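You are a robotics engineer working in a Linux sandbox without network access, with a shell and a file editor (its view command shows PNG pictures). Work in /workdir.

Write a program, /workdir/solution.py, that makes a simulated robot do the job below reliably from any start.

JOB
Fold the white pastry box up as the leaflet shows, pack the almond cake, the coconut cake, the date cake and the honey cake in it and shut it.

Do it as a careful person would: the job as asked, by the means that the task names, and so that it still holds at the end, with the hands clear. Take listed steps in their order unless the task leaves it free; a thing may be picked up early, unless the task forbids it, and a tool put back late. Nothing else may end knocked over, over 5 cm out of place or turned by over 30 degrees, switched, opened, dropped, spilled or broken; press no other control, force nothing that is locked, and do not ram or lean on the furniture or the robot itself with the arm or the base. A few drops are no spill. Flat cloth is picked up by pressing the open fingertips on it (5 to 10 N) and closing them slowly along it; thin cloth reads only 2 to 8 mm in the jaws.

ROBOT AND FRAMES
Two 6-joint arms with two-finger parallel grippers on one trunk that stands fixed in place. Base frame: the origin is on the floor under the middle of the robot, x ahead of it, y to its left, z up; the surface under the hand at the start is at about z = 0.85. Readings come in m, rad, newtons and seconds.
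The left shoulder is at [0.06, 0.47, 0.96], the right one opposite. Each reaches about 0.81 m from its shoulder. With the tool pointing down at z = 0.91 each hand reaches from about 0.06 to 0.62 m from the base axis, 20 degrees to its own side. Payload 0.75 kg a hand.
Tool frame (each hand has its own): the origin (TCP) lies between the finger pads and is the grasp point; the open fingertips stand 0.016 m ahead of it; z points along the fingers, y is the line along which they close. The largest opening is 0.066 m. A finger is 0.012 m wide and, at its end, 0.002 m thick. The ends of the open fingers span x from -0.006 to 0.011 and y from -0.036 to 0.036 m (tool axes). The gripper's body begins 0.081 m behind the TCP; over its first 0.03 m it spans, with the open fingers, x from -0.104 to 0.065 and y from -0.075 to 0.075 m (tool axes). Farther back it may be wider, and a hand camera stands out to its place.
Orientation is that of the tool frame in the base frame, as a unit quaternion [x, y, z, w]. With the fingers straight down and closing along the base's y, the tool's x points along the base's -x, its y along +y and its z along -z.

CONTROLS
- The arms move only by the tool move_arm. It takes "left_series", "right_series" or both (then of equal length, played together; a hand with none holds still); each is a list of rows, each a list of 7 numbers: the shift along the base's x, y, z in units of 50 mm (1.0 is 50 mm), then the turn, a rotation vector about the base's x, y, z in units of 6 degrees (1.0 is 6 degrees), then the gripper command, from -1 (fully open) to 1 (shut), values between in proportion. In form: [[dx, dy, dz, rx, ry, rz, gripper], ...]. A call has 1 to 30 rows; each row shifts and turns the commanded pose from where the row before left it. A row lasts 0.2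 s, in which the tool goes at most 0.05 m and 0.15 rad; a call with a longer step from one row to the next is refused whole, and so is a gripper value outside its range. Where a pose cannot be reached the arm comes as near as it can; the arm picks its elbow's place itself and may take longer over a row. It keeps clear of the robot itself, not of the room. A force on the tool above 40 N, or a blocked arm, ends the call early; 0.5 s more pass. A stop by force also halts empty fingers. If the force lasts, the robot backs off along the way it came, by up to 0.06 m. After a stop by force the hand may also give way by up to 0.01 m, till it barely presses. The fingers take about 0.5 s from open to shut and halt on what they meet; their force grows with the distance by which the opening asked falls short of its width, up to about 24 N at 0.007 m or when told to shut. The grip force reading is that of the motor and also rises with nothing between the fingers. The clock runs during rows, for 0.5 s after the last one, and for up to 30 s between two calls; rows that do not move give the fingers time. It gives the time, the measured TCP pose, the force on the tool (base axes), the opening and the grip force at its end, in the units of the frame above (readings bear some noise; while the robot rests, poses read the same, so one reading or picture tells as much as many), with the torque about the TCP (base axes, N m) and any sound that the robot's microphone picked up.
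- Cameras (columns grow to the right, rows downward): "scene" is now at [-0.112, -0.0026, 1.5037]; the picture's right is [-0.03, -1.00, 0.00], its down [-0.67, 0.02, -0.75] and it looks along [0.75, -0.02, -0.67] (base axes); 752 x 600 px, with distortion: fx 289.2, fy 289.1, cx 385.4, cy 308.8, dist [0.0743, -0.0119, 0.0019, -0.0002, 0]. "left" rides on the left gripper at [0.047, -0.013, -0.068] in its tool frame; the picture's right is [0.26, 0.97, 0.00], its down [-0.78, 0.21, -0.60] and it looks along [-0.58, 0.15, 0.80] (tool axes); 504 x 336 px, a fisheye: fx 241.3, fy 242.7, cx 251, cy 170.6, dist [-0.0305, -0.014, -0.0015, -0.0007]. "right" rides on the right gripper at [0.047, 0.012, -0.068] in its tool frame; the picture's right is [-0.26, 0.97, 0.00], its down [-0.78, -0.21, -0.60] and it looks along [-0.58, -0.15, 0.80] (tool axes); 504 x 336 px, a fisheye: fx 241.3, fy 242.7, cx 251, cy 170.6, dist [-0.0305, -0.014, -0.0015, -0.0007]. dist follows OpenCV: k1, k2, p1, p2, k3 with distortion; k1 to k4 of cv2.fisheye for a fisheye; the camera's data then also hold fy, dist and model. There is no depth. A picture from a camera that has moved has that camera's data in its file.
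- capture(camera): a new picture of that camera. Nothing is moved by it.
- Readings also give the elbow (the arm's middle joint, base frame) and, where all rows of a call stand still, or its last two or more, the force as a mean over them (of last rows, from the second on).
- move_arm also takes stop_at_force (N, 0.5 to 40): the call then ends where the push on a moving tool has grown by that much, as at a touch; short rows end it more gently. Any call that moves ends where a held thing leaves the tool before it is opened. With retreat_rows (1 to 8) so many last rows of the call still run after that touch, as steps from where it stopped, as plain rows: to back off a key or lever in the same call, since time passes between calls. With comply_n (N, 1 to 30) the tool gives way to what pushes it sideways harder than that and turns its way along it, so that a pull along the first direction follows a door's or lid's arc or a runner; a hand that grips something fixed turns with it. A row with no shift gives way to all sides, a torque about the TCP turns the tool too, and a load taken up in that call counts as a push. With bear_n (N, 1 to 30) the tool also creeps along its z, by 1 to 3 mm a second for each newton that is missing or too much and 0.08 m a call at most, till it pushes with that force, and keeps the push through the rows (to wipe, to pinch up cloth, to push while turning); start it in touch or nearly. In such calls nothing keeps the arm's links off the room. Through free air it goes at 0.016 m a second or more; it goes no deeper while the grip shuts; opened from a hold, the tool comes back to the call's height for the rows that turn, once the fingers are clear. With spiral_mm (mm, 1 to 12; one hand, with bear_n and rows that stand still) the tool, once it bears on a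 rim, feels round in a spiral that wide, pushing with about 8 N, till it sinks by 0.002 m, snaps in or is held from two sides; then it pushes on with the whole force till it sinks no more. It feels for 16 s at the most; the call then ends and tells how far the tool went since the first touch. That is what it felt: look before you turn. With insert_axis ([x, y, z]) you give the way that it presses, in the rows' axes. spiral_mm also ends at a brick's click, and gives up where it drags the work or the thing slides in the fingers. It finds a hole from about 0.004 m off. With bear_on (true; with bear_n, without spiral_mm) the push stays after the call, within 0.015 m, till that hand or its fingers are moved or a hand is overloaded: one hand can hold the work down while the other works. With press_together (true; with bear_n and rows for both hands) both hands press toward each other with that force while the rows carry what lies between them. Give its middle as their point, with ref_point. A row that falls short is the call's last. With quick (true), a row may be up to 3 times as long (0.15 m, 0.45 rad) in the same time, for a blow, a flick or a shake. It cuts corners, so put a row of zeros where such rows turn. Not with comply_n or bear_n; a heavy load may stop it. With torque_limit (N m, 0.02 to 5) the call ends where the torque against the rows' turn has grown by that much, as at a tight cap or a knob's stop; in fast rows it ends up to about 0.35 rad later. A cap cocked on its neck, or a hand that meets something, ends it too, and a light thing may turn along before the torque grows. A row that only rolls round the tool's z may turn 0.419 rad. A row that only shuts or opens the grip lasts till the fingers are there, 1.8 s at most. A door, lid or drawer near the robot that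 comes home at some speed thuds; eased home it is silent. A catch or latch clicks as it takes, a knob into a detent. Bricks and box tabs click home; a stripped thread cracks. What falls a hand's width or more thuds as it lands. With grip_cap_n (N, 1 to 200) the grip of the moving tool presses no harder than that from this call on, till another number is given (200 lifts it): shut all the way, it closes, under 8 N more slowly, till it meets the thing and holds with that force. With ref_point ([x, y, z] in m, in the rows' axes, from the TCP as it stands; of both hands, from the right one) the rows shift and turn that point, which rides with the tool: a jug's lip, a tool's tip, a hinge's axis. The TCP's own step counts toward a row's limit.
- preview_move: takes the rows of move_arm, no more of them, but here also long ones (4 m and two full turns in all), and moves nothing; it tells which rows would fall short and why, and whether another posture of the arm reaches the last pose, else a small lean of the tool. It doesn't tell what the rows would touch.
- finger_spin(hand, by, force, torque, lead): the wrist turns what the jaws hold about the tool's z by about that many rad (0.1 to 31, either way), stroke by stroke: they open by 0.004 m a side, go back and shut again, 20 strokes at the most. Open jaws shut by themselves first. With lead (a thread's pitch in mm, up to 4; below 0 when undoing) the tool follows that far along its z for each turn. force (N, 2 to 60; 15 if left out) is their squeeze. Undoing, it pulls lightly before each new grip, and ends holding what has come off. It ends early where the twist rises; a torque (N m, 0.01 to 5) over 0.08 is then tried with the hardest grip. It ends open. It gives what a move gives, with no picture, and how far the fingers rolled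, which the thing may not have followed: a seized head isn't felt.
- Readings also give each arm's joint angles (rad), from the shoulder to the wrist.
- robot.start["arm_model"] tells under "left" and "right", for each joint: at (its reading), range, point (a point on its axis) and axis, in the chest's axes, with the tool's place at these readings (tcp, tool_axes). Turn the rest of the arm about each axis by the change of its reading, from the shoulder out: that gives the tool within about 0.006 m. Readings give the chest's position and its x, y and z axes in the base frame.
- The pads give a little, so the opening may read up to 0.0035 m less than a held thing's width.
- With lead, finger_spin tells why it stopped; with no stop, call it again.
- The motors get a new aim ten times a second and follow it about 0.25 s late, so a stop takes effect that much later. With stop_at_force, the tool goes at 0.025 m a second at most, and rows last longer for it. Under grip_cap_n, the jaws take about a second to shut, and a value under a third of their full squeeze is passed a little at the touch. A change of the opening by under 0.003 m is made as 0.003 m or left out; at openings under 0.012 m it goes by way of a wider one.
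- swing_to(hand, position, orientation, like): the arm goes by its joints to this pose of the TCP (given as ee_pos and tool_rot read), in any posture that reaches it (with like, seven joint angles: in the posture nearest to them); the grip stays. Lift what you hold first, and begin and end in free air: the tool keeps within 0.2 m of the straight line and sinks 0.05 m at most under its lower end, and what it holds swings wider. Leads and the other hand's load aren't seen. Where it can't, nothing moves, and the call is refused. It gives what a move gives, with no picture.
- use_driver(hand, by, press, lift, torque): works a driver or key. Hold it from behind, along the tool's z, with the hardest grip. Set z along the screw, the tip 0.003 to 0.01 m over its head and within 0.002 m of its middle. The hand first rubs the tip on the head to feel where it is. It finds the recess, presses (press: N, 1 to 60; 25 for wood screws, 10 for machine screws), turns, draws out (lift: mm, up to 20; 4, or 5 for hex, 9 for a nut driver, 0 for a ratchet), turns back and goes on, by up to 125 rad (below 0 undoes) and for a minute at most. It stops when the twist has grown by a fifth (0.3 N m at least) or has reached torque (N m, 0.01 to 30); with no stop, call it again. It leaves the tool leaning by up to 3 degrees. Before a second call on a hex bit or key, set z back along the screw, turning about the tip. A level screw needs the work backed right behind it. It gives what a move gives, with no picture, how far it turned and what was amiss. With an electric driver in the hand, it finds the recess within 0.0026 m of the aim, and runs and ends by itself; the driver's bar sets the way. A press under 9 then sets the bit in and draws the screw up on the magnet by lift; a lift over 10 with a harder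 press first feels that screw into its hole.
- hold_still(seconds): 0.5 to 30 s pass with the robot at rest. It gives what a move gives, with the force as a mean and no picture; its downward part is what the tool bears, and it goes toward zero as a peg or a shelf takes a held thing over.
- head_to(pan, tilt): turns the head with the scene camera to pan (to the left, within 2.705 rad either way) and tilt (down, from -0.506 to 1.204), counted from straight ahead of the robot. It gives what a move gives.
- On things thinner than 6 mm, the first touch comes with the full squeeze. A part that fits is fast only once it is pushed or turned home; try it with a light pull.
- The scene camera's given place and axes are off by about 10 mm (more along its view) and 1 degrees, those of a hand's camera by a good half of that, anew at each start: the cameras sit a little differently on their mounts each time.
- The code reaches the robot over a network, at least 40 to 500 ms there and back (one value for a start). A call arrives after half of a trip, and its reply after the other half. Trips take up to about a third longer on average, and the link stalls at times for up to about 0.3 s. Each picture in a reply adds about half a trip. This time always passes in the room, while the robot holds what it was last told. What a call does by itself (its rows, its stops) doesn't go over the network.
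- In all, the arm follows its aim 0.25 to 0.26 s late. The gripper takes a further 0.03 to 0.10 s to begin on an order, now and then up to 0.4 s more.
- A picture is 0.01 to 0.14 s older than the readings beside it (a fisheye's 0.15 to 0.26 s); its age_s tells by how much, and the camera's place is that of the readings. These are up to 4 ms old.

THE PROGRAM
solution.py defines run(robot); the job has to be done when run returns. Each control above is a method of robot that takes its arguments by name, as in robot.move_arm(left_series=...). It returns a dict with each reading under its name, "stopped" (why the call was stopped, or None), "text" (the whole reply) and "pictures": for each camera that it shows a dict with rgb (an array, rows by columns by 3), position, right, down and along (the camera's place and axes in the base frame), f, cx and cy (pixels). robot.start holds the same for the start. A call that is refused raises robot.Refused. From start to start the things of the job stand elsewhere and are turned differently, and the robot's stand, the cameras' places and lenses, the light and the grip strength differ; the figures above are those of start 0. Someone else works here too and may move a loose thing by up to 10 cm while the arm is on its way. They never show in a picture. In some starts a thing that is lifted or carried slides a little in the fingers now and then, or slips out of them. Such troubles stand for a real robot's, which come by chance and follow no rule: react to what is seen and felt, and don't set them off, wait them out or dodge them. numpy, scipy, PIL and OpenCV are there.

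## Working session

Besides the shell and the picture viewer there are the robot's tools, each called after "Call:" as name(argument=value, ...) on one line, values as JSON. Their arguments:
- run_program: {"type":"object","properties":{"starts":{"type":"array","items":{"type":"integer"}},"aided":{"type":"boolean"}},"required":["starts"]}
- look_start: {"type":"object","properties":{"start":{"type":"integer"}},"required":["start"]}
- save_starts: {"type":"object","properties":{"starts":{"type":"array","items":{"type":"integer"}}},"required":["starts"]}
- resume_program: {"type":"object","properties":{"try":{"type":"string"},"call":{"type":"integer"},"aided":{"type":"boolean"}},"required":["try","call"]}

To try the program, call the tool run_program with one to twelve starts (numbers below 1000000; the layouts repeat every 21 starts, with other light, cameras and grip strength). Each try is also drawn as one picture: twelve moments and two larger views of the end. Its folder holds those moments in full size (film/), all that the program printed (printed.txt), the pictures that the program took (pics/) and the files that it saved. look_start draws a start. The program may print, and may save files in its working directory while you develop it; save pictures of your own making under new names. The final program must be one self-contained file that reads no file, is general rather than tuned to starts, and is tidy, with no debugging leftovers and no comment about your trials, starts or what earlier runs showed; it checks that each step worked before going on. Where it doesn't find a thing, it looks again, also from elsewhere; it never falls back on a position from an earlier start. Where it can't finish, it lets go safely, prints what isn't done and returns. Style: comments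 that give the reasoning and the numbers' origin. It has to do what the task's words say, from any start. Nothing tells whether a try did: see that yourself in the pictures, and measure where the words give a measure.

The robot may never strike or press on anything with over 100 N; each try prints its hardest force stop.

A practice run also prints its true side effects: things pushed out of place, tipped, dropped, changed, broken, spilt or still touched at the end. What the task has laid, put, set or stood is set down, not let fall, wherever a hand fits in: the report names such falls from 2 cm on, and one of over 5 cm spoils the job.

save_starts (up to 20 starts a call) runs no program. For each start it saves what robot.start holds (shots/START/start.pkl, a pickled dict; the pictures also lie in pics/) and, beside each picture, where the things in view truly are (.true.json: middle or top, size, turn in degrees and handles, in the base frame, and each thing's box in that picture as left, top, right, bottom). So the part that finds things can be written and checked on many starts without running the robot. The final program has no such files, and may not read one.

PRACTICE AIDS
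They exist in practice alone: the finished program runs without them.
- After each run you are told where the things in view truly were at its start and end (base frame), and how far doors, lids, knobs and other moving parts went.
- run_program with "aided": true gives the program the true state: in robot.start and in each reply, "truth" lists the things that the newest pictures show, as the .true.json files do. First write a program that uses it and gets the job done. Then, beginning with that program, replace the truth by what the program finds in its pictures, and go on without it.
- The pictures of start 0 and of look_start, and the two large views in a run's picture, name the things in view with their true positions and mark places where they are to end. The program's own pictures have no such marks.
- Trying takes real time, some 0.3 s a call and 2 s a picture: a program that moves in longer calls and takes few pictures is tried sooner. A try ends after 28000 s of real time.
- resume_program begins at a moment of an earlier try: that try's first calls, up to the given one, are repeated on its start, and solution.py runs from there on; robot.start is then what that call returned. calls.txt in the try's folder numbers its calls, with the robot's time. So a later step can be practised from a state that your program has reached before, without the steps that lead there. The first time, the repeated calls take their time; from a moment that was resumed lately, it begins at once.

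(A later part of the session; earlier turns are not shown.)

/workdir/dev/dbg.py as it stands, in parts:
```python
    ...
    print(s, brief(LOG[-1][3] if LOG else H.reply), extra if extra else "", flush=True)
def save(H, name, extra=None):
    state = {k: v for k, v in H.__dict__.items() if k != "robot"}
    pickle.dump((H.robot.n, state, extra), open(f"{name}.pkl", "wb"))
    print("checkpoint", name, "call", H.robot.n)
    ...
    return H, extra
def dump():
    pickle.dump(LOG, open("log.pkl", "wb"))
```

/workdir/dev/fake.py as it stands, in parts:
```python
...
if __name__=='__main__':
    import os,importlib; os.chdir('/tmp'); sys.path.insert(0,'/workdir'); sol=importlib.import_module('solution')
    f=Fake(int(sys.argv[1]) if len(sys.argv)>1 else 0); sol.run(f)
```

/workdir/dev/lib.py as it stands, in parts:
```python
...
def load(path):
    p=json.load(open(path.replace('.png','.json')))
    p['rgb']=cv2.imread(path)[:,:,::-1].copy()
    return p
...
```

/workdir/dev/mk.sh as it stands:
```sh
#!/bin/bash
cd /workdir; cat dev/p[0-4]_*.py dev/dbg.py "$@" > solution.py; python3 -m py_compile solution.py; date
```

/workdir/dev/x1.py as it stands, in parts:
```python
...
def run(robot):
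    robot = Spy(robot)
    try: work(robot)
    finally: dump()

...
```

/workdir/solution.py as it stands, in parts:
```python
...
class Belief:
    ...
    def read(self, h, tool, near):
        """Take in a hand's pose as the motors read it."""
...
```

```bash
cd /workdir; python3 - <<'E'
s=open('dev/dbg.py').read()
a=s.index("def save("); b=s.index("def dump(")
s=s[:a]+'''def flatten(o):
    if type(o).__module__ not in ("builtins", "numpy") and type(o).__name__ in globals() and hasattr(o, "__dict__"):
        return ("OBJ", type(o).__name__, {k: flatten(v) for k, v in o.__dict__.items() if k != "robot"})
    if type(o) is dict: return {k: flatten(v) for k, v in o.items()}
    if type(o) is list: return [flatten(v) for v in o]
    return o
def inflate(o):
    if type(o) is tuple and len(o) == 3 and isinstance(o[0], str) and o[0] == "OBJ":
        c = globals()[o[1]]; x = c.__new__(c); x.__dict__.update({k: inflate(v) for k, v in o[2].items()}); return x
    if type(o) is dict: return {k: inflate(v) for k, v in o.items()}
    if type(o) is list: return [inflate(v) for v in o]
    return o
def save(H, name, extra=None):
    pickle.dump((H.robot.n, flatten(H), flatten(extra)), open(f"{name}.pkl", "wb"))
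    print("checkpoint", name, "call", H.robot.n)
def restore(robot, path):
    n, H, extra = pickle.load(open(path, "rb"))
    H = inflate(H); H.robot = robot; robot.n = n
    return H, inflate(extra)
'''+s[b:]
open('dev/dbg.py','w').write(s)
s=open('dev/fake.py').read()
s=s.replace("sol=importlib.import_module('solution')","").replace("sol.run(f)","runpy.run_path('/workdir/solution.py')['run'](f)")
open('dev/fake.py','w').write(s)
E
dev/mk.sh dev/x1.py; python3 dev/fake.py 0 | cut -c1-110 | tail -2
```

```text
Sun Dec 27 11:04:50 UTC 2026
[60 t=77] released tip [116.2  -1.8  20.3] aim [116.2  -1.8  20.3] F [-0.7  0.8  0.1] op 25.0 gf 0.1 box [0.41
[63 t=77] later box [0.41, 0.189, 0.851] -94.0 tilt 0  ['']
```

Call:
run_program(starts=[0], aided=true)

```text
start 0: the program ran to its end; ended at 95 s after 65 calls; force stops 0; side effects: cake box is still touched; cake box right side is still touched; picture: runs/007_start0/film.png
truly, at the start (base frame, m): white pastry box middle [0.41, 0.189, 0.851], turned -94.0 degrees; almond cake middle [0.371, -0.217, 0.864], turned -14.0 degrees; white pastry box inside top [0.412, 0.189, 0.853], turned -94.0 degrees; coconut cake middle [0.443, -0.173, 0.864], turned -104.0 degrees; date cake middle [0.327, -0.145, 0.863], turned -104.0 degrees; honey cake middle [0.399, -0.101, 0.863], turned -14.0 degrees; white pastry box right front ear middle [0.301, 0.088, 0.851], turned to -0.0 degrees (shut 90.0, open 0.0); cake salver middle [0.385, -0.159, 0.853], turned -59.0 degrees; white pastry box wall top middle [0.285, 0.198, 0.851], turned to -0.0 degrees (shut 90.0, open 0.0); white pastry box inner wall middle [0.26, 0.2, 0.851], turned to -0.0 degrees (shut 90.0, open 0.0); white pastry box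 front wall middle [0.311, 0.196, 0.851], turned to -0.0 degrees (shut 90.0, open 0.0); white pastry box right side middle [0.402, 0.08, 0.851], turned to 0.0 degrees (shut 90.0, open 0.0); white pastry box left front ear middle [0.316, 0.305, 0.851], turned to -0.0 degrees (shut 90.0, open 0.0); white pastry box right back ear middle [0.5, 0.073, 0.851], turned to 0.0 degrees (shut 90.0, open 0.0); white pastry box left side middle [0.418, 0.298, 0.851], turned to 0.0 degrees (shut 90.0, open 0.0); white pastry box back wall middle [0.509, 0.182, 0.851], turned to -0.0 degrees (shut 90.0, open 0.0)
truly, at the end (base frame, m): white pastry box middle [0.413, 0.192, 0.851], turned -94.0 degrees; almond cake middle [0.371, -0.217, 0.864], turned -14.0 degrees; white pastry box inside top [0.415, 0.191, 0.853], turned -94.0 degrees; coconut cake middle [0.443, -0.173, 0.864], turned -104.0 degrees; date cake middle [0.327, -0.145, 0.863], turned -104.0 degrees; honey cake middle [0.399, -0.101, 0.863], turned -14.0 degrees; white pastry box right side middle [0.406, 0.083, 0.851], turned to 0.0 degrees (shut 90.0, open 0.0); white pastry box right front ear middle [0.305, 0.089, 0.852], turned to 0.0 degrees (shut 90.0, open 0.0); white pastry box back wall middle [0.512, 0.185, 0.851], turned to 0.0 degrees (shut 90.0, open 0.0); white pastry box front wall middle [0.314, 0.198, 0.851], turned to 0.0 degrees (shut 90.0, open 0.0); white pastry box right back ear middle [0.505, 0.077, 0.852], turned to 0.2 degrees (shut 90.0, open 0.0); white pastry box left side middle [0.42, 0.301, 0.852], turned to 0.3 degrees (shut 90.0, open 0.0); white pastry box wall top middle [0.288, 0.199, 0.852], turned to 0.0 degrees (shut 90.0, open 0.0); white pastry box inner wall middle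 [0.263, 0.201, 0.852], turned to 0.0 degrees (shut 90.0, open 0.0); white pastry box left back ear middle [0.518, 0.294, 0.852], turned to 0.0 degrees (shut 90.0, open 0.0); white pastry box left front ear middle [0.318, 0.307, 0.852], turned to 0.0 degrees (shut 90.0, open 0.0)
truly, parts that move: white pastry box right front ear turns from 90 (shut) to 0 (open) degrees: -0 at the start, -0 to -0 on the way, 0 at the end; white pastry box wall top turns from 90 (shut) to 0 (open) degrees: -0 at the start, -0 to -0 on the way, 0 at the end; white pastry box inner wall turns from 90 (shut) to 0 (open) degrees: -0 at the start, -0 to -0 on the way, 0 at the end; white pastry box front wall turns from 90 (shut) to 0 (open) degrees: -0 at the start, -0 to -0 on the way, 0 at the end; white pastry box right side turns from 90 (shut) to 0 (open) degrees: 0 at the start, 0 to 7.1 on the way, 0 at the end; white pastry box left front ear turns from 90 (shut) to 0 (open) degrees: -0 at the start, -0 to -0 on the way, 0 at the end; white pastry box right back ear turns from 90 (shut) to 0 (open) degrees: 0 at the start, 0 to 0.2 on the way, 0.2 at the end; white pastry box left side turns from 90 (shut) to 0 (open) degrees: 0 at the start, 0 to 0.3 on the way, 0.3 at the end
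] down tip [130.4  -0.9  12.6] aim [133.6  -1.8   7.9] F [ 0.6 -0.4  2.6] op 24.8 gf 0.0 box [0.411, 0.19, 0.851] -94.0 tilt 0  
[45 t=60] down tip [130.3  -0.8  11.1] aim [133.6  -1.8   5.9] F [ 1.2 -0.8  3.2] op 24.8 gf 0.0 box [0.411, 0.19, 0.851] -94.0 tilt 0  
[46 t=62] in tip [126.    1.9  11.2] aim [125.6  -1.8   5.9] F [ 9.4 -4.5  5.4] op 24.4 gf 0.0 box [0.411, 0.19, 0.851] -94.0 tilt 0  
[47 t=63] in tip [124.5   5.7  11.2] aim [121.6  -1.8   5.9] F [12.7 -4.4  6.3] op 25.1 gf 1.0 box [0.411, 0.19, 0.851] -94.0 tilt 0  
[48 t=64] in tip [122.8   9.3  11.3] aim [117.6  -1.8   5.9] F [14.4 -4.9  6.4] op 25.1 gf 1.0 box [0.412, 0.192, 0.851] -94.0 tilt 0  
[49 t=64] see right  match 0.74 est [410.3 191.6 -94.5] err [ 0.1 -0.2  0.2 -0.4  0.5  2.7] box [0.412, 0.192, 0.851] -94.0 tilt 0  
[50 t=66] arc 10 tip [123.2   8.4  11.7] aim [116.   -1.8  16.7] F [10.6 -3.5  0.6] op 25.4 gf 1.6 box [0.412, 0.192, 0.851] -94.0 tilt 0  
[51 t=68] arc 20 tip [123.1   6.   11.8] aim [114.2  -1.8  23.3] F [ 8.  -2.3 -1.2] op 25.4 gf 1.7 box [0.412, 0.192, 0.851] -94.0 tilt 0  
[52 t=70] arc 35 tip [121.1   7.1  18.1] aim [109.5  -1.8  32.3] F [12.7 -4.2 -1.3] op 25.7 gf 3.1 box [0.413, 0.193, 0.851] -94.0 tilt 0 rs=7 
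[53 t=70]  box [0.413, 0.193, 0.851] -94.0 tilt 0 rs=7 
[54 t=72] arc 60 tip [95.2 -1.2 38.4] aim [94.1 -1.8 38.5] F [ 7.3 -4.   0.5] op 24.8 gf 0.2 box [0.413, 0.193, 0.851] -94.0 tilt 0  
[55 t=73] released tip [108.6 -10.2  13.6] aim [116.2  -1.8  20.3] F [-8.2  3.7  0.3] op 24.4 gf 0.1 box [0.413, 0.193, 0.851] -94.0 tilt 0  
[56 t=76] arc 90 tip [79.5  0.1 41.8] aim [77.6 -1.8 42.9] F [ 7.8 -3.9 -0.1] op 24.8 gf 0.0 box [0.413, 0.193, 0.851] -94.0 tilt 0  
[57 t=77] released tip [108.4  -7.2  13.7] aim [116.2  -1.8  20.3] F [-7.2  3.1  0.8] op 24.1 gf 0.1 box [0.413, 0.193, 0.851] -94.0 tilt 0  
[58 t=81] arc 110 tip [68.3 -0.2 38.2] aim [66.3 -1.8 41. ] F [ 8.7 -4.1  0.5] op 24.8 gf 0.0 box [0.413, 0.192, 0.851] -94.0 tilt 0  
[59 t=81]  box [0.413, 0.192, 0.851] -94.0 tilt 0  
[60 t=83] released tip [109.4 -10.3  13.9] aim [116.2  -1.8  20.3] F [-6.2  3.5 -0.2] op 24.1 gf 0.0 box [0.413, 0.192, 0.851] -94.0 tilt 0  
[61 t=88] arc 130 tip [57.6  0.5 33.8] aim [56.4 -1.8 35.2] F [ 8.7 -4.5  0.4] op 24.8 gf 0.1 box [0.413, 0.192, 0.851] -94.0 tilt 0  
[62 t=89] released tip [110.   -5.4  13.8] aim [116.2  -1.8  20.3] F [-6.9  4.6  0.4] op 24.1 gf 0.0 box [0.413, 0.192, 0.851] -94.0 tilt 0  
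[65 t=95] later box [0.413, 0.192, 0.851] -94.0 tilt 0
```

```bash
cd /workdir; d=$(ls -d runs/*|tail -1); cut -c1-250 $d/printed.txt | sed 's/box \[0.41, 0.189, 0.851\] -94.0 tilt 0//' | tail -n +12
```

```text
[16 t=19] see left  match 0.85 est [410.1 189.7 -94.4] err [ 1.8 -0.7  0.5 -3.4 -1.  -2.4]   
[17 t=19] see right  match 0.82 est [410.1 189.7 -94.4] err [-0.1 -0.1 -0.  -0.4  0.9  2.6]   
checkpoint c1 call 17
[18 t=21] down tip [-105.7    3.2   10.2] aim [-110.    0.    8.] F [0.7 0.6 2.3] op 66.0 gf 0.0   
[19 t=23] down tip [-106.5    3.4    6.8] aim [-110.    0.    4.] F [0.7 0.8 1.8] op 66.0 gf 0.1   
[20 t=24] down tip [-106.9    3.9    4.9] aim [-110.    0.    2.] F [0.7 1.9 6.2] op 66.0 gf 0.1   
[21 t=25] down tip [-106.8    4.     4.9] aim [-110.    0.    0.] F [0.8 1.  9.8] op 66.0 gf 0.1   
[22 t=32] pinch tip [-109.5    4.1    4.5] aim [-110.    0.    0.] F [-1.1 -0.7  9. ] op 49.8 gf 3.8 box [0.41, 0.193, 0.851] -95.0 tilt 0  
[23 t=34] lean 10 tip [-107.6    5.     9. ] aim [-109.8   -0.     4.3] F [-1.6 -2.4  6.7] op 44.6 gf 0.1 box [0.41, 0.194, 0.851] -95.0 tilt 0  
[24 t=36] lean 20 tip [-106.9    5.5   13.5] aim [-108.9    0.     8.6] F [-2.4 -4.   5.2] op 44.6 gf 0.0 box [0.41, 0.194, 0.851] -95.0 tilt 0  
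[25 t=36]  box [0.41, 0.194, 0.851] -95.0 tilt 0  
[26 t=37] lean 30 tip [-104.9    6.1   17.9] aim [-107.2    0.    12.6] F [-1.8 -3.2  7.6] op 44.6 gf 0.0 box [0.41, 0.194, 0.851] -95.0 tilt 0  
[27 t=39] lean 40 tip [-102.     6.4   21.6] aim [-104.9   -0.    16.3] F [-2.5 -2.4  6.9] op 44.2 gf 0.0 box [0.41, 0.194, 0.851] -95.0 tilt 0  
[28 t=39]  box [0.41, 0.194, 0.851] -95.0 tilt 0  
[30 t=41] free tip [-104.7    1.6   73.8] aim [-104.9   -0.    86.3] F [-1.9 -0.4 -4. ] op 66.0 gf 0.0 box [0.409, 0.192, 0.851] -95.0 tilt 0  
[32 t=44] see left  match 0.84 est [410.2 189.8 -94.4] err [ 1.8 -0.2  0.3 -3.3 -2.  -2.2] box [0.409, 0.192, 0.851] -95.0 tilt 0  
[33 t=44] see left  match 0.85 est [410.2 190.7 -94.4] err [ 1.8 -0.2  0.3 -3.3 -2.1 -2.2] box [0.409, 0.192, 0.851] -95.0 tilt 0  
[34 t=44] see right  match 0.81 est [410.1 191.3 -94.6] err [-0.1 -0.2  0.1 -0.4  1.   2.7] box [0.409, 0.192, 0.851] -95.0 tilt 0  
[35 t=46] over tip [26.  -1.3  8.6] aim [20.  0.  8.] F [0.5 1.2 2.2] op 0.7 gf 0.2 box [0.409, 0.192, 0.851] -95.0 tilt 0  
[36 t=48] hold tip [27.4  0.6  4.7] aim [20.  0.  8.] F [-3.2 -3.4  9.4] op 0.7 gf 0.1 box [0.41, 0.19, 0.851] -94.0 tilt 0  
time: 48.0
left_ee_pos: [0.4156, 0.1739, 0.8726]
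left_tool_rot: [-0.011, 0.971, -0.237, -0.031]
left_ft_force: [-4.7, 5.0, 11.6]
left_mean force: [-3.12, 3.46, 9.43]
left_still pressing with: 8
left_moment: [0.14, 0.16, -0.08]
left_opening: 0.0007
left_finger_force: 0.1
left_joint angles: [0.508, 0.389, 0.0, 1.766, 0.59, 0.881, 0.173]
left_elbow: [0.208, 0.3882, 1.2151]
right_ee_pos: [0.3664, 0.0178, 0.9838]
right_tool_rot: [0.673, 0.587, 0.382, -0.239]
right_ft_force: [1.1, 1.3, -1.4]
right_mean force: [1.12, 1.79, -0.81]
right_moment: [0.04, 0.03, -0.02]
right_opening: 0.066
right_finger_force: 0.0
right_joint angles: [0.909, 0.318, 0.0, 1.679, 0.897, 0.379, 1.897]
right_elbow: [0.152, -0.351, 1.226]
left joints allow a turn about the tool's z of: [3.142, -2.793]
chest position: [-0.0002, 0.0, 0.9599]
chest axes: [[1.0, 0.0, 0.0002], [0.0, 1.0, 0.0], [-0.0002, 0.0, 1.0]]
head pan, tilt: [-0.028, 0.728]
   miss [ 0.12  0.29 -1.5  -1.46  0.6   0.8 ] trim [0. 0. 0. 0. 0. 0.] [2.2 4.6 5.2]
   miss [ 0.12  0.12 -0.25  0.2   0.2   0.23] trim [ 0.12  0.29 -1.5  -1.46  0.6   0.8 ] [-1.1  1.7  0.3]
[40 t=54] see right  match 0.80 est [410.2 191.3 -94.6] err [ 0.1 -0.2  0.  -0.5  0.6  2.7] box [0.41, 0.19, 0.851] -94.0 tilt 0  
[41 t=55] down tip [132.   -1.3  16.8] aim [133.6  -1.8  14.9] F [ 3.4 -1.4  2.2] op 24.8 gf 0.0 box [0.41, 0.19, 0.851] -94.0 tilt 0  
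[42 t=56] down tip [131.3  -0.9  14.2] aim [133.6  -1.8  11.9] F [ 1.8 -1.1  2.1] op 24.8 gf 0.1 box [0.41, 0.19, 0.851] -94.0 tilt 0  
[43 t=58] down tip [130.5  -1.1  14.1] aim [133.6  -1.8   9.9] F [ 0.9 -0.4  2.7] op 24.8 gf 0.0 box [0.411, 0.19, 0.851] -94.0 tilt 0  
[44 t=59] down tip [130.4  -0.9  12.6] aim [133.6  -1.8   7.9] F [ 0.6 -0.4  2.6] op 24.8 gf 0.0 box [0.411, 0.19, 0.851] -94.0 tilt 0  
[45 t=60] down tip [130.3  -0.8  11.1] aim [133.6  -1.8   5.9] F [ 1.2 -0.8  3.2] op 24.8 gf 0.0 box [0.411, 0.19, 0.851] -94.0 tilt 0  
[46 t=62] in tip [126.    1.9  11.2] aim [125.6  -1.8   5.9] F [ 9.4 -4.5  5.4] op 24.4 gf 0.0 box [0.411, 0.19, 0.851] -94.0 tilt 0  
[47 t=63] in tip [124.5   5.7  11.2] aim [121.6  -1.8   5.9] F [12.7 -4.4  6.3] op 25.1 gf 1.0 box [0.411, 0.19, 0.851] -94.0 tilt 0  
[48 t=64] in tip [122.8   9.3  11.3] aim [117.6  -1.8   5.9] F [14.4 -4.9  6.4] op 25.1 gf 1.0 box [0.412, 0.192, 0.851] -94.0 tilt 0  
[49 t=64] see right  match 0.74 est [410.3 191.6 -94.5] err [ 0.1 -0.2  0.2 -0.4  0.5  2.7] box [0.412, 0.192, 0.851] -94.0 tilt 0  
[50 t=66] arc 10 tip [123.2   8.4  11.7] aim [116.   -1.8  16.7] F [10.6 -3.5  0.6] op 25.4 gf 1.6 box [0.412, 0.192, 0.851] -94.0 tilt 0  
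[51 t=68] arc 20 tip [123.1   6.   11.8] aim [114.2  -1.8  23.3] F [ 8.  -2.3 -1.2] op 25.4 gf 1.7 box [0.412, 0.192, 0.851] -94.0 tilt 0  
[52 t=70] arc 35 tip [121.1   7.1  18.1] aim [109.5  -1.8  32.3] F [12.7 -4.2 -1.3] op 25.7 gf 3.1 box [0.413, 0.193, 0.851] -94.0 tilt 0 rs=7 
[53 t=70]  box [0.413, 0.193, 0.851] -94.0 tilt 0 rs=7 
[54 t=72] arc 60 tip [95.2 -1.2 38.4] aim [94.1 -1.8 38.5] F [ 7.3 -4.   0.5] op 24.8 gf 0.2 box [0.413, 0.193, 0.851] -94.0 tilt 0  
[55 t=73] released tip [108.6 -10.2  13.6] aim [116.2  -1.8  20.3] F [-8.2  3.7  0.3] op 24.4 gf 0.1 box [0.413, 0.193, 0.851] -94.0 tilt 0  
[56 t=76] arc 90 tip [79.5  0.1 41.8] aim [77.6 -1.8 42.9] F [ 7.8 -3.9 -0.1] op 24.8 gf 0.0 box [0.413, 0.193, 0.851] -94.0 tilt 0  
[57 t=77] released tip [108.4  -7.2  13.7] aim [116.2  -1.8  20.3] F [-7.2  3.1  0.8] op 24.1 gf 0.1 box [0.413, 0.193, 0.851] -94.0 tilt 0  
[58 t=81] arc 110 tip [68.3 -0.2 38.2] aim [66.3 -1.8 41. ] F [ 8.7 -4.1  0.5] op 24.8 gf 0.0 box [0.413, 0.192, 0.851] -94.0 tilt 0  
[59 t=81]  box [0.413, 0.192, 0.851] -94.0 tilt 0  
[60 t=83] released tip [109.4 -10.3  13.9] aim [116.2  -1.8  20.3] F [-6.2  3.5 -0.2] op 24.1 gf 0.0 box [0.413, 0.192, 0.851] -94.0 tilt 0  
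[61 t=88] arc 130 tip [57.6  0.5 33.8] aim [56.4 -1.8 35.2] F [ 8.7 -4.5  0.4] op 24.8 gf 0.1 box [0.413, 0.192, 0.851] -94.0 tilt 0  
[62 t=89] released tip [110.   -5.4  13.8] aim [116.2  -1.8  20.3] F [-6.9  4.6  0.4] op 24.1 gf 0.0 box [0.413, 0.192, 0.851] -94.0 tilt 0  
[65 t=95] later box [0.413, 0.192, 0.851] -94.0 tilt 0  
```

```bash
cd /workdir; ls; ls dev runs runs/007_start0 runs/007_start0/pics runs/007_start0/film; wc -l dev/*.py
```

```text
__pycache__
dev
pics
runs
shots
solution.py
start0
v
dev:
cam.py
dbg.py
errfit.py
fake.py
leaf.py
lib.py
mk.sh
p1_geom.py
p2_box.py
p3_belief.py
p4_motion.py
rect.py
rect2.py
t1.py
t2.py
t3.py
tips.py
x1.py

runs:
003_start0
004_start0
005_start0
006_start0
007_start0

runs/007_start0:
c1.pkl
calls.txt
film
film.png
log.pkl
pics
printed.txt
solution.py

runs/007_start0/film:
00_0s.png
01_12s.png
02_18s.png
03_32s.png
04_41s.png
05_46s.png
06_58s.png
07_63s.png
08_76s.png
09_88s.png
10_95s.png
11_95s.png

runs/007_start0/pics:
000_left.json
000_left.png
000_right.json
000_right.png
000_scene.json
000_scene.png
002_left.json
002_left.png
005_left.json
005_left.png
007_right.json
007_right.png
010_right.json
010_right.png
012_right.json
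012_right.png
014_right.json
014_right.png
019_left.json
019_left.png
020_right.json
020_right.png
030_right.json
030_right.png
034_right.json
034_right.png
036_scene.json
036_scene.png
038_left.json
038_left.png
039_left.json
039_left.png
040_right.json
040_right.png
048_right.json
048_right.png
059_right.json
059_right.png
064_right.json
064_right.png
072_right.json
072_right.png
079_right.json
079_right.png
080_scene.json
080_scene.png
   33 dev/cam.py
   51 dev/dbg.py
   30 dev/errfit.py
   31 dev/fake.py
   11 dev/leaf.py
   21 dev/lib.py
  134 dev/p1_geom.py
  245 dev/p2_box.py
  149 dev/p3_belief.py
  116 dev/p4_motion.py
   13 dev/rect.py
   54 dev/rect2.py
   33 dev/t1.py
   14 dev/t2.py
   57 dev/t3.py
   21 dev/tips.py
   77 dev/x1.py
 1090 total
```

```bash
cd /workdir; cat dev/p1_geom.py dev/p2_box.py
```

```text
import numpy as np
import cv2
from scipy.ndimage import gaussian_filter1d, map_coordinates
from scipy.spatial.transform import Rotation

DEG = np.pi / 180
X, Y, Z = np.eye(3)
HANDS = ("left", "right")
TABLE = 0.85


# ---------------------------------------------------------------- rigid motions

def unit(v):
    v = np.asarray(v, float)
    return v / np.linalg.norm(v, axis=-1, keepdims=True)


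def turn(rotvec):
    return cv2.Rodrigues(np.asarray(rotvec, float))[0]


def rotvec(R):
    return Rotation.from_matrix(R).as_rotvec()


def pose(R=np.eye(3), p=(0, 0, 0)):
    T = np.eye(4)
    T[:3, :3], T[:3, 3] = R, p
    return T


def inverse(T):
    return pose(T[:3, :3].T, -T[:3, :3].T @ T[:3, 3])


def apply(T, points):
    return np.asarray(points, float) @ T[:3, :3].T + T[:3, 3]


def about(point, axis, angle):
    R = turn(np.asarray(axis, float) * angle)
    return pose(R, point - R @ point)


def nudge(six):
    return pose(turn(six[3:6]), six[:3])


def blend(A, B, t):
    R = turn(t * rotvec(B[:3, :3] @ A[:3, :3].T)) @ A[:3, :3]
    return pose(R, (1 - t) * A[:3, 3] + t * B[:3, 3])


def wrap(a):
    return (a + np.pi) % (2 * np.pi) - np.pi


# ---------------------------------------------------------------- the arm's joints

class Chain:
    """The six joints of one arm, from robot.start["arm_model"] (its third entry is a dummy)."""

    def __init__(self, model, chest):
        real = [0, 1, 3, 4, 5, 6]
        self.at = np.array(model["at"])[real]
        self.range = np.array(model["range"])[real]
        self.point = np.array(model["point"])[real] + chest
        self.axis = unit(np.array(model["axis"])[real])
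        axes = Rotation.from_matrix(np.array(model["tool_axes"]).T).as_matrix()
        self.tool = pose(axes, np.array(model["tcp"]) + chest)

    def forward(self, q):
        """The tool's pose, and its shift and turn for each joint's radian."""
        T, points, axes = np.eye(4), [], []
        for point, axis, angle in zip(self.point, self.axis, q - self.at):
            points.append(apply(T, point))
            axes.append(T[:3, :3] @ axis)
            T = T @ about(point, axis, angle)
        T = T @ self.tool
        return T, np.vstack([np.cross(axes, T[:3, 3] - np.array(points)).T, np.array(axes).T])

    def solve(self, T, q):
        """Joint angles near q for the pose T, and the distance that is left (m)."""
        for _ in range(40):
            now, J = self.forward(q)
            miss = np.r_[T[:3, 3] - now[:3, 3], 0.2 * rotvec(T[:3, :3] @ now[:3, :3].T)]
            if np.linalg.norm(miss) < 2e-5:
                break
            J[3:] *= 0.2
            step = np.linalg.solve(J.T @ J + 1e-5 * np.eye(6), J.T @ miss)
            q = np.clip(q + step * min(1, 0.4 / np.abs(step).max()), *self.range.T)
        return q, np.linalg.norm(miss)


# ---------------------------------------------------------------- cameras

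def given_pose(pic):
    R = Rotation.from_matrix(np.array([pic["right"], pic["down"], pic["along"]]).T).as_matrix()
    return pose(R, pic["position"])


def project(pic, camera, points):
    """Pixels of base-frame points, for a camera that stands at the pose `camera`."""
    x, y, z = apply(inverse(camera), np.atleast_2d(points)).T
    k = pic["dist"]
    if pic["model"] == "fisheye":
        r = np.hypot(x, y) + 1e-12
        a = np.minimum(np.arctan2(r, z), 1.6)
        scale = a * (1 + k[0] * a**2 + k[1] * a**4 + k[2] * a**6 + k[3] * a**8) / r
        x, y = x * scale, y * scale
    else:
        x, y = x / np.maximum(z, 1e-3), y / np.maximum(z, 1e-3)
        r2 = x * x + y * y
        capped = np.minimum(r2, 4.0)
        scale = 1 + k[0] * capped + k[1] * capped**2 + k[4] * capped**3
        x, y = (x * scale + 2 * k[2] * x * y + k[3] * (r2 + 2 * x * x),
                y * scale + k[2] * (r2 + 2 * y * y) + 2 * k[3] * x * y)
    return np.c_[pic["f"] * x + pic["cx"], pic["fy"] * y + pic["cy"]]


def rays(pic, camera, pixels):
    K = np.array([[pic["f"], 0, pic["cx"]], [0, pic["fy"], pic["cy"]], [0, 0, 1.0]])
    undo = cv2.fisheye.undistortPoints if pic["model"] == "fisheye" else cv2.undistortPoints
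    flat = undo(np.asarray(pixels, float).reshape(-1, 1, 2), K, np.array(pic["dist"], float))[:, 0]
    return unit(np.c_[flat, np.ones(len(flat))] @ camera[:3, :3].T)


def plan_view(pic, camera, frame, us, vs, image=None):
    """The picture as it lies on the x-y plane of `frame`: columns at us, rows at vs."""
    u, v = np.meshgrid(us, vs)
    px = project(pic, camera, apply(frame, np.c_[u.ravel(), v.ravel(), np.zeros(u.size)]))
    px = px.astype(np.float32).reshape(u.shape + (2,))
    return cv2.remap(pic["rgb"] if image is None else image, px[..., 0], px[..., 1], cv2.INTER_LINEAR)


# ---------------------------------------------------------------- the box
# Box frame: origin on the table under the middle of the floor panel, u to the right,
# v toward the lid, w up. All sizes were measured on the flat blank.

CARD = 0.0028                      # thickness; the creases lie in the middle of it
HALF_U, HALF_V = 0.0865, 0.0765    # floor panel, middle to crease
WALL = 0.0455                      # crease to rim
EAR_V = 0.0731                     # the ears' creases
LID_U, LID_V, TUCK_V = 0.0826, 0.1222, 0.265
ROLL_V = (-0.1214, -0.1283)        # the two creases of the front wall's top


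def mirrored(half):
    return half + [(-u, v) for u, v in half[::-1]]


def build_panels():
    """name: (parent, a point on the crease, the axis that folds it up, convex outline)."""
    rim = HALF_U + WALL
    panels = {
        "floor": (None, (0, 0), X, mirrored([(HALF_U, -HALF_V), (HALF_U, HALF_V)])),
        "front": ("floor", (0, -HALF_V), -X, mirrored([(HALF_U, ROLL_V[0]), (HALF_U, -HALF_V)])),
        "top": ("front", (0, ROLL_V[0]), -X, mirrored([(0.0835, ROLL_V[1]), (0.0835, ROLL_V[0])])),
        "inner": ("top", (0, ROLL_V[1]), -X, mirrored([(0.0815, -0.172), (0.0835, ROLL_V[1])])),
        "back": ("floor", (0, HALF_V), X, mirrored([(HALF_U, HALF_V), (HALF_U, LID_V)])),
        "lid": ("back", (0, LID_V), X, mirrored([(LID_U, LID_V), (LID_U, TUCK_V)])),
        "tuck": ("lid", (0, TUCK_V), X, mirrored([(0.0765, TUCK_V), (0.0655, 0.302)])),
    }
    halves = {
        "side": ("floor", (HALF_U, 0), -Y,
                 [(HALF_U, -EAR_V), (rim, -EAR_V), (rim, EAR_V), (HALF_U, EAR_V)]),
        "front ear": ("side", (0.11, -EAR_V), -X,
                      [(0.0895, -0.1324), (0.12, -0.1324), (0.1304, -0.112), (0.1304, -EAR_V),
                       (0.0895, -EAR_V)]),
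        "back ear": ("side", (0.11, EAR_V), X,
                     [(0.0895, EAR_V), (0.1304, EAR_V), (0.1304, 0.105), (0.12, 0.1256),
                      (0.0895, 0.1256)]),
        "wing": ("lid", (LID_U, 0.19), -Y,
                 [(LID_U, 0.128), (0.093, 0.132), (0.103, 0.141), (0.112, 0.154), (0.12, 0.17),
                  (0.12, 0.244), (LID_U, 0.2575)]),
    }
    for which, s in (("left", -1), ("right", 1)):
        for name, (parent, (u, v), axis, outline) in halves.items():
            parent = f"{which} side" if parent == "side" else parent
            panels[f"{which} {name}"] = (parent, (s * u, v), axis * (1, s, 1),
                                         [(s * a, b) for a, b in outline[::s]])
    return panels


PANELS = build_panels()
NAMES = list(PANELS)
FLAPS = NAMES[1:]
OUTLINES = [np.array(PANELS[name][3]) for name in NAMES]
CUT, CREASE = 0, 1


def panel_poses(angles):
    """For each panel, the map from its place in the flat blank (w = 0 mid-card) to the box frame."""
    poses = {"floor": pose(p=(0, 0, CARD / 2))}
    for name, angle in zip(FLAPS, angles):
        parent, point, axis, _ = PANELS[name]
        poses[name] = poses[parent] @ about(np.r_[point, 0.0], axis, angle)
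    return poses


def depth_inside(outline, points):
    """How far flat points lie inside a counter-clockwise convex outline."""
    along = unit(np.roll(outline, -1, 0) - outline)
    inward = np.c_[-along[:, 1], along[:, 0]]
    return (points @ inward.T - (outline * inward).sum(1)).min(-1)


def build_marks(step=0.005):
    """Points on the cut edges and creases: panel, kind, place, and the way out of the panel."""
    marks = []
    for k, name in enumerate(NAMES):
        lines = list(zip(OUTLINES[k], np.roll(OUTLINES[k], -1, 0)))
        if name == "floor":    # the two slots for the tabs, drawn clockwise as they are holes
            for u0, u1 in ((0.029, 0.066), (-0.066, -0.029)):
                slot = np.array([(u0, -0.0725), (u0, -0.068), (u1, -0.068), (u1, -0.0725)])
                lines += zip(slot, np.roll(slot, -1, 0))
        for a, b in lines:
            n = max(1, int(np.linalg.norm(b - a) / step))
            out = unit([b[1] - a[1], a[0] - b[0]])
            for point in a + np.outer((np.arange(n) + 0.5) / n, b - a):
                if name == "inner" and out[1] < -0.9 and 0.031 < abs(point[0]) < 0.064:
                    point = point + 0.003 * out    # the tabs
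                beyond = [NAMES[j] for j, o in enumerate(OUTLINES)
                          if j != k and depth_inside(o, point + 0.001 * out) > 0]
                if not beyond:
                    marks.append((k, CUT, *point, *out))
                elif beyond[0] == PANELS[name][0]:
                    marks.append((k, CREASE, *point, *out))
    marks = np.array(marks)
    zero = np.zeros(len(marks))
    return marks[:, 0].astype(int), marks[:, 1].astype(int), np.c_[marks[:, 2:4], zero], np.c_[marks[:, 4:6], zero]


MARK_PANEL, MARK_KIND, MARK_PLACE, MARK_OUT = build_marks()


def lineage(name):
    return [] if name == "floor" else [name] + lineage(PANELS[name][0])


CARRIES = np.array([[flap in lineage(name) for flap in FLAPS] for name in NAMES])


def hidden(poses, eye, points, own):
    """Which box-frame points have another panel between them and the eye."""
    covered = np.zeros(len(points), bool)
    for k, name in enumerate(NAMES):
        back = inverse(poses[name])
        e, p = apply(back, eye), apply(back, points)
        crossing = (e[2] * p[:, 2] < 0) & (np.abs(p[:, 2]) > 0.4 * CARD) & (own != k)
        if crossing.any():
            t = e[2] / (e[2] - p[crossing, 2])
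            through = e[:2] + t[:, None] * (p[crossing, :2] - e[:2])
            covered[crossing] |= depth_inside(OUTLINES[k], through) > -0.001
    return covered


class Photo:
    """One picture, with what is needed to look for the box's edges in it."""

    def __init__(self, pic):
        self.pic = pic
        self.grey = pic["rgb"].astype(np.float32).mean(2)
        # The robot is black and a fisheye's corners are too: no card is to be found there.
        dark = cv2.GaussianBlur(self.grey, (0, 0), 1.2) < 0.36 * np.percentile(self.grey, 92)
        dark = cv2.morphologyEx(dark.astype(np.uint8), cv2.MORPH_OPEN, np.ones((5, 5), np.uint8))
        dark[[0, -1]] = dark[:, [0, -1]] = 1
        self.blind = cv2.dilate(dark, np.ones((7, 7), np.uint8)).astype(np.float32)

    def sample(self, image, px):
        px = px.astype(np.float32)
        return cv2.remap(image, px[..., 0], px[..., 1], cv2.INTER_LINEAR, borderMode=cv2.BORDER_REPLICATE)

    def marks(self, camera, angles):
        """The marks in sight of a camera (box frame): indices, pixels, normals, and the pixels'
        motion along the normals for a small move of the box and for each flap's angle."""
        poses = panel_poses(angles)
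        T = np.array([poses[name] for name in NAMES])[MARK_PANEL]
        eye, face = camera[:3, 3], T[:, :3, 2]
        points = np.einsum("nij,nj->ni", T[:, :3, :3], MARK_PLACE) + T[:, :3, 3]
        out = np.einsum("nij,nj->ni", T[:, :3, :3], MARK_OUT)
        facing = (unit(eye - points) * face).sum(1)
        points = points + np.sign(facing)[:, None] * face * CARD / 2
        px = project(self.pic, camera, points)
        keep = (self.sample(self.blind, px[None])[0] < 0.5) & (np.abs(facing) > 0.12)
        keep &= (points - eye) @ camera[:3, 2] > 0.01
        keep[keep] = ~hidden(poses, eye, points[keep], MARK_PANEL[keep])
        index = np.flatnonzero(keep)
        points, px, out, face = points[index], px[index], out[index], face[index]
        slope = np.stack([project(self.pic, camera, points + 1e-4 * e) - px for e in (X, Y, Z)], -1) / 1e-4
        along = unit(np.einsum("nij,nj->ni", slope, np.cross(face, out)))
        normal = np.c_[-along[:, 1], along[:, 0]]
        normal *= np.sign(np.einsum("ni,nij,nj->n", normal, slope, out))[:, None]
        g = np.einsum("ni,nij->nj", normal, slope)
        J = [g, np.cross(points, g)]
        for j, name in enumerate(FLAPS):
            parent, point, axis, _ = PANELS[name]
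            swing = np.cross(poses[parent][:3, :3] @ axis, points - apply(poses[parent], np.r_[point, 0]))
            J.append(((swing * g).sum(1) * CARRIES[MARK_PANEL[index], j])[:, None])
        return index, px, normal, np.hstack(J)

    def candidates(self, index, px, normal, angles, reach):
        """For each mark the four best edges of its kind along its normal: offsets and merits."""
        s = np.arange(-reach - 3, reach + 3.01, 0.5)
        line = px[:, None] + s[:, None] * normal[:, None]
        along = np.c_[normal[:, 1], -normal[:, 0]][:, None]
        profile = np.mean([self.sample(self.grey, line + k * along) for k in (-2, -1, 0, 1, 2)], 0)
        fall = -gaussian_filter1d(profile, 1.8, order=1, mode="nearest") * 5
        furrow = gaussian_filter1d(profile, 3.6, order=2, mode="nearest") * 45
        bent = np.abs(np.r_[0, angles][MARK_PANEL[index]]) > 15 * DEG
        crease = (MARK_KIND[index] == CREASE)[:, None]
        # A cut edge mostly falls from white card to a darker ground; a flat crease is a
        # dark furrow, a bent one a step either way.
        merit = np.where(crease, np.where(bent[:, None], 0.5 * np.abs(fall), furrow),
                         np.maximum(fall, -0.25 * fall))
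        offset, strength = peaks(merit * (self.sample(self.blind, line) < 0.5), s)
        return offset, strength**2 / (strength**2 + 25)

    def fit(self, camera, angles, prior, rng):
        """Match the model to the picture. `prior` is the covariance of (box move, flap angles).
        Gives that change, the information about it, and the share of marks that found an edge."""
        root = np.linalg.cholesky(prior + 1e-12 * np.eye(len(prior)))
        z, spread = np.zeros(len(prior)), 1.0
        for stage in range(5):
            y = root @ z
            index, px, normal, J = self.marks(inverse(nudge(y)) @ camera, angles + y[6:])
            if len(index) < 25:
                return None
            A = J @ root
            sigma = np.percentile(np.linalg.norm(A, axis=1), 85) * spread
            reach = int(np.clip(3 * sigma, 4, 45))
            offset, merit = self.candidates(index, px, normal, angles + y[6:], reach)
            step = np.zeros(len(z))
            if reach > 4:
                step = search(A, offset, merit, z, spread, sigma, reach, rng)
            for width in (2.0, 1.5, 1.0, 1.0):
                miss = offset - (A @ step)[:, None]
                match = merit * np.exp(-0.5 * (miss / width) ** 2)
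                weight = match / (match.sum(1, keepdims=True) + 0.1)
                # Neighbouring marks err together, so each counts as good to 2 px only.
                w = weight.sum(1) / 2.0**2
                step = step + np.linalg.solve(A.T @ (w[:, None] * A) + np.eye(len(z)),
                                              A.T @ (weight * miss).sum(1) / 2.0**2 - z - step)
            z = z + step
            spread *= 0.35
            if stage and reach <= 4:
                break
        return root @ z, J.T @ (w[:, None] * J), index, match.max(1)


def peaks(profiles, s):
    """Places and heights of the four highest peaks in each row, sampled at the offsets s."""
    inner = profiles[:, 1:-1]
    heights = np.where((inner > profiles[:, :-2]) & (inner >= profiles[:, 2:]), np.maximum(inner, 0), 0)
    heights[:, :4] = heights[:, -4:] = 0
    best = np.argsort(-heights, axis=1)[:, :4]
    rows = np.arange(len(profiles))[:, None]
    a, b, c = (profiles[rows, best + k] for k in range(3))
    places = s[best + 1] + 0.25 * (a - c) / np.minimum(a - 2 * b + c, -1e-6)
    return np.where(heights[rows, best] > 0, places, 0), heights[rows, best]


def search(A, offset, merit, z, spread, sigma, reach, rng):
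    """Cross-entropy search for the step that lays most marks on edges, from blurred to sharp."""
    grid = np.arange(-reach - 1, reach + 1.01, 0.5)
    rows = np.arange(len(A)) * len(grid)
    mean, root = np.zeros(len(z)), spread * np.eye(len(z))
    for width in np.geomspace(max(0.45 * min(sigma, 15), 1.5), 1.3, 6):
        table = (merit[..., None] * np.exp(-0.5 * ((grid - offset[..., None]) / width) ** 2)).max(1)
        table[:, [0, -1]] = 0
        steps = mean + rng.standard_normal((700, len(z))) @ root.T
        steps[0] = mean
        cells = np.clip(np.rint((steps @ A.T - grid[0]) * 2), 0, len(grid) - 1).astype(int)
        score = table.ravel()[cells + rows].sum(1) - 0.7 * ((z + steps) ** 2).sum(1)
        elite = steps[np.argsort(-score)[:40]]
        mean = elite.mean(0)
        root = np.linalg.cholesky(np.cov(elite.T) + 0.08 * root @ root.T)
    return mean
```

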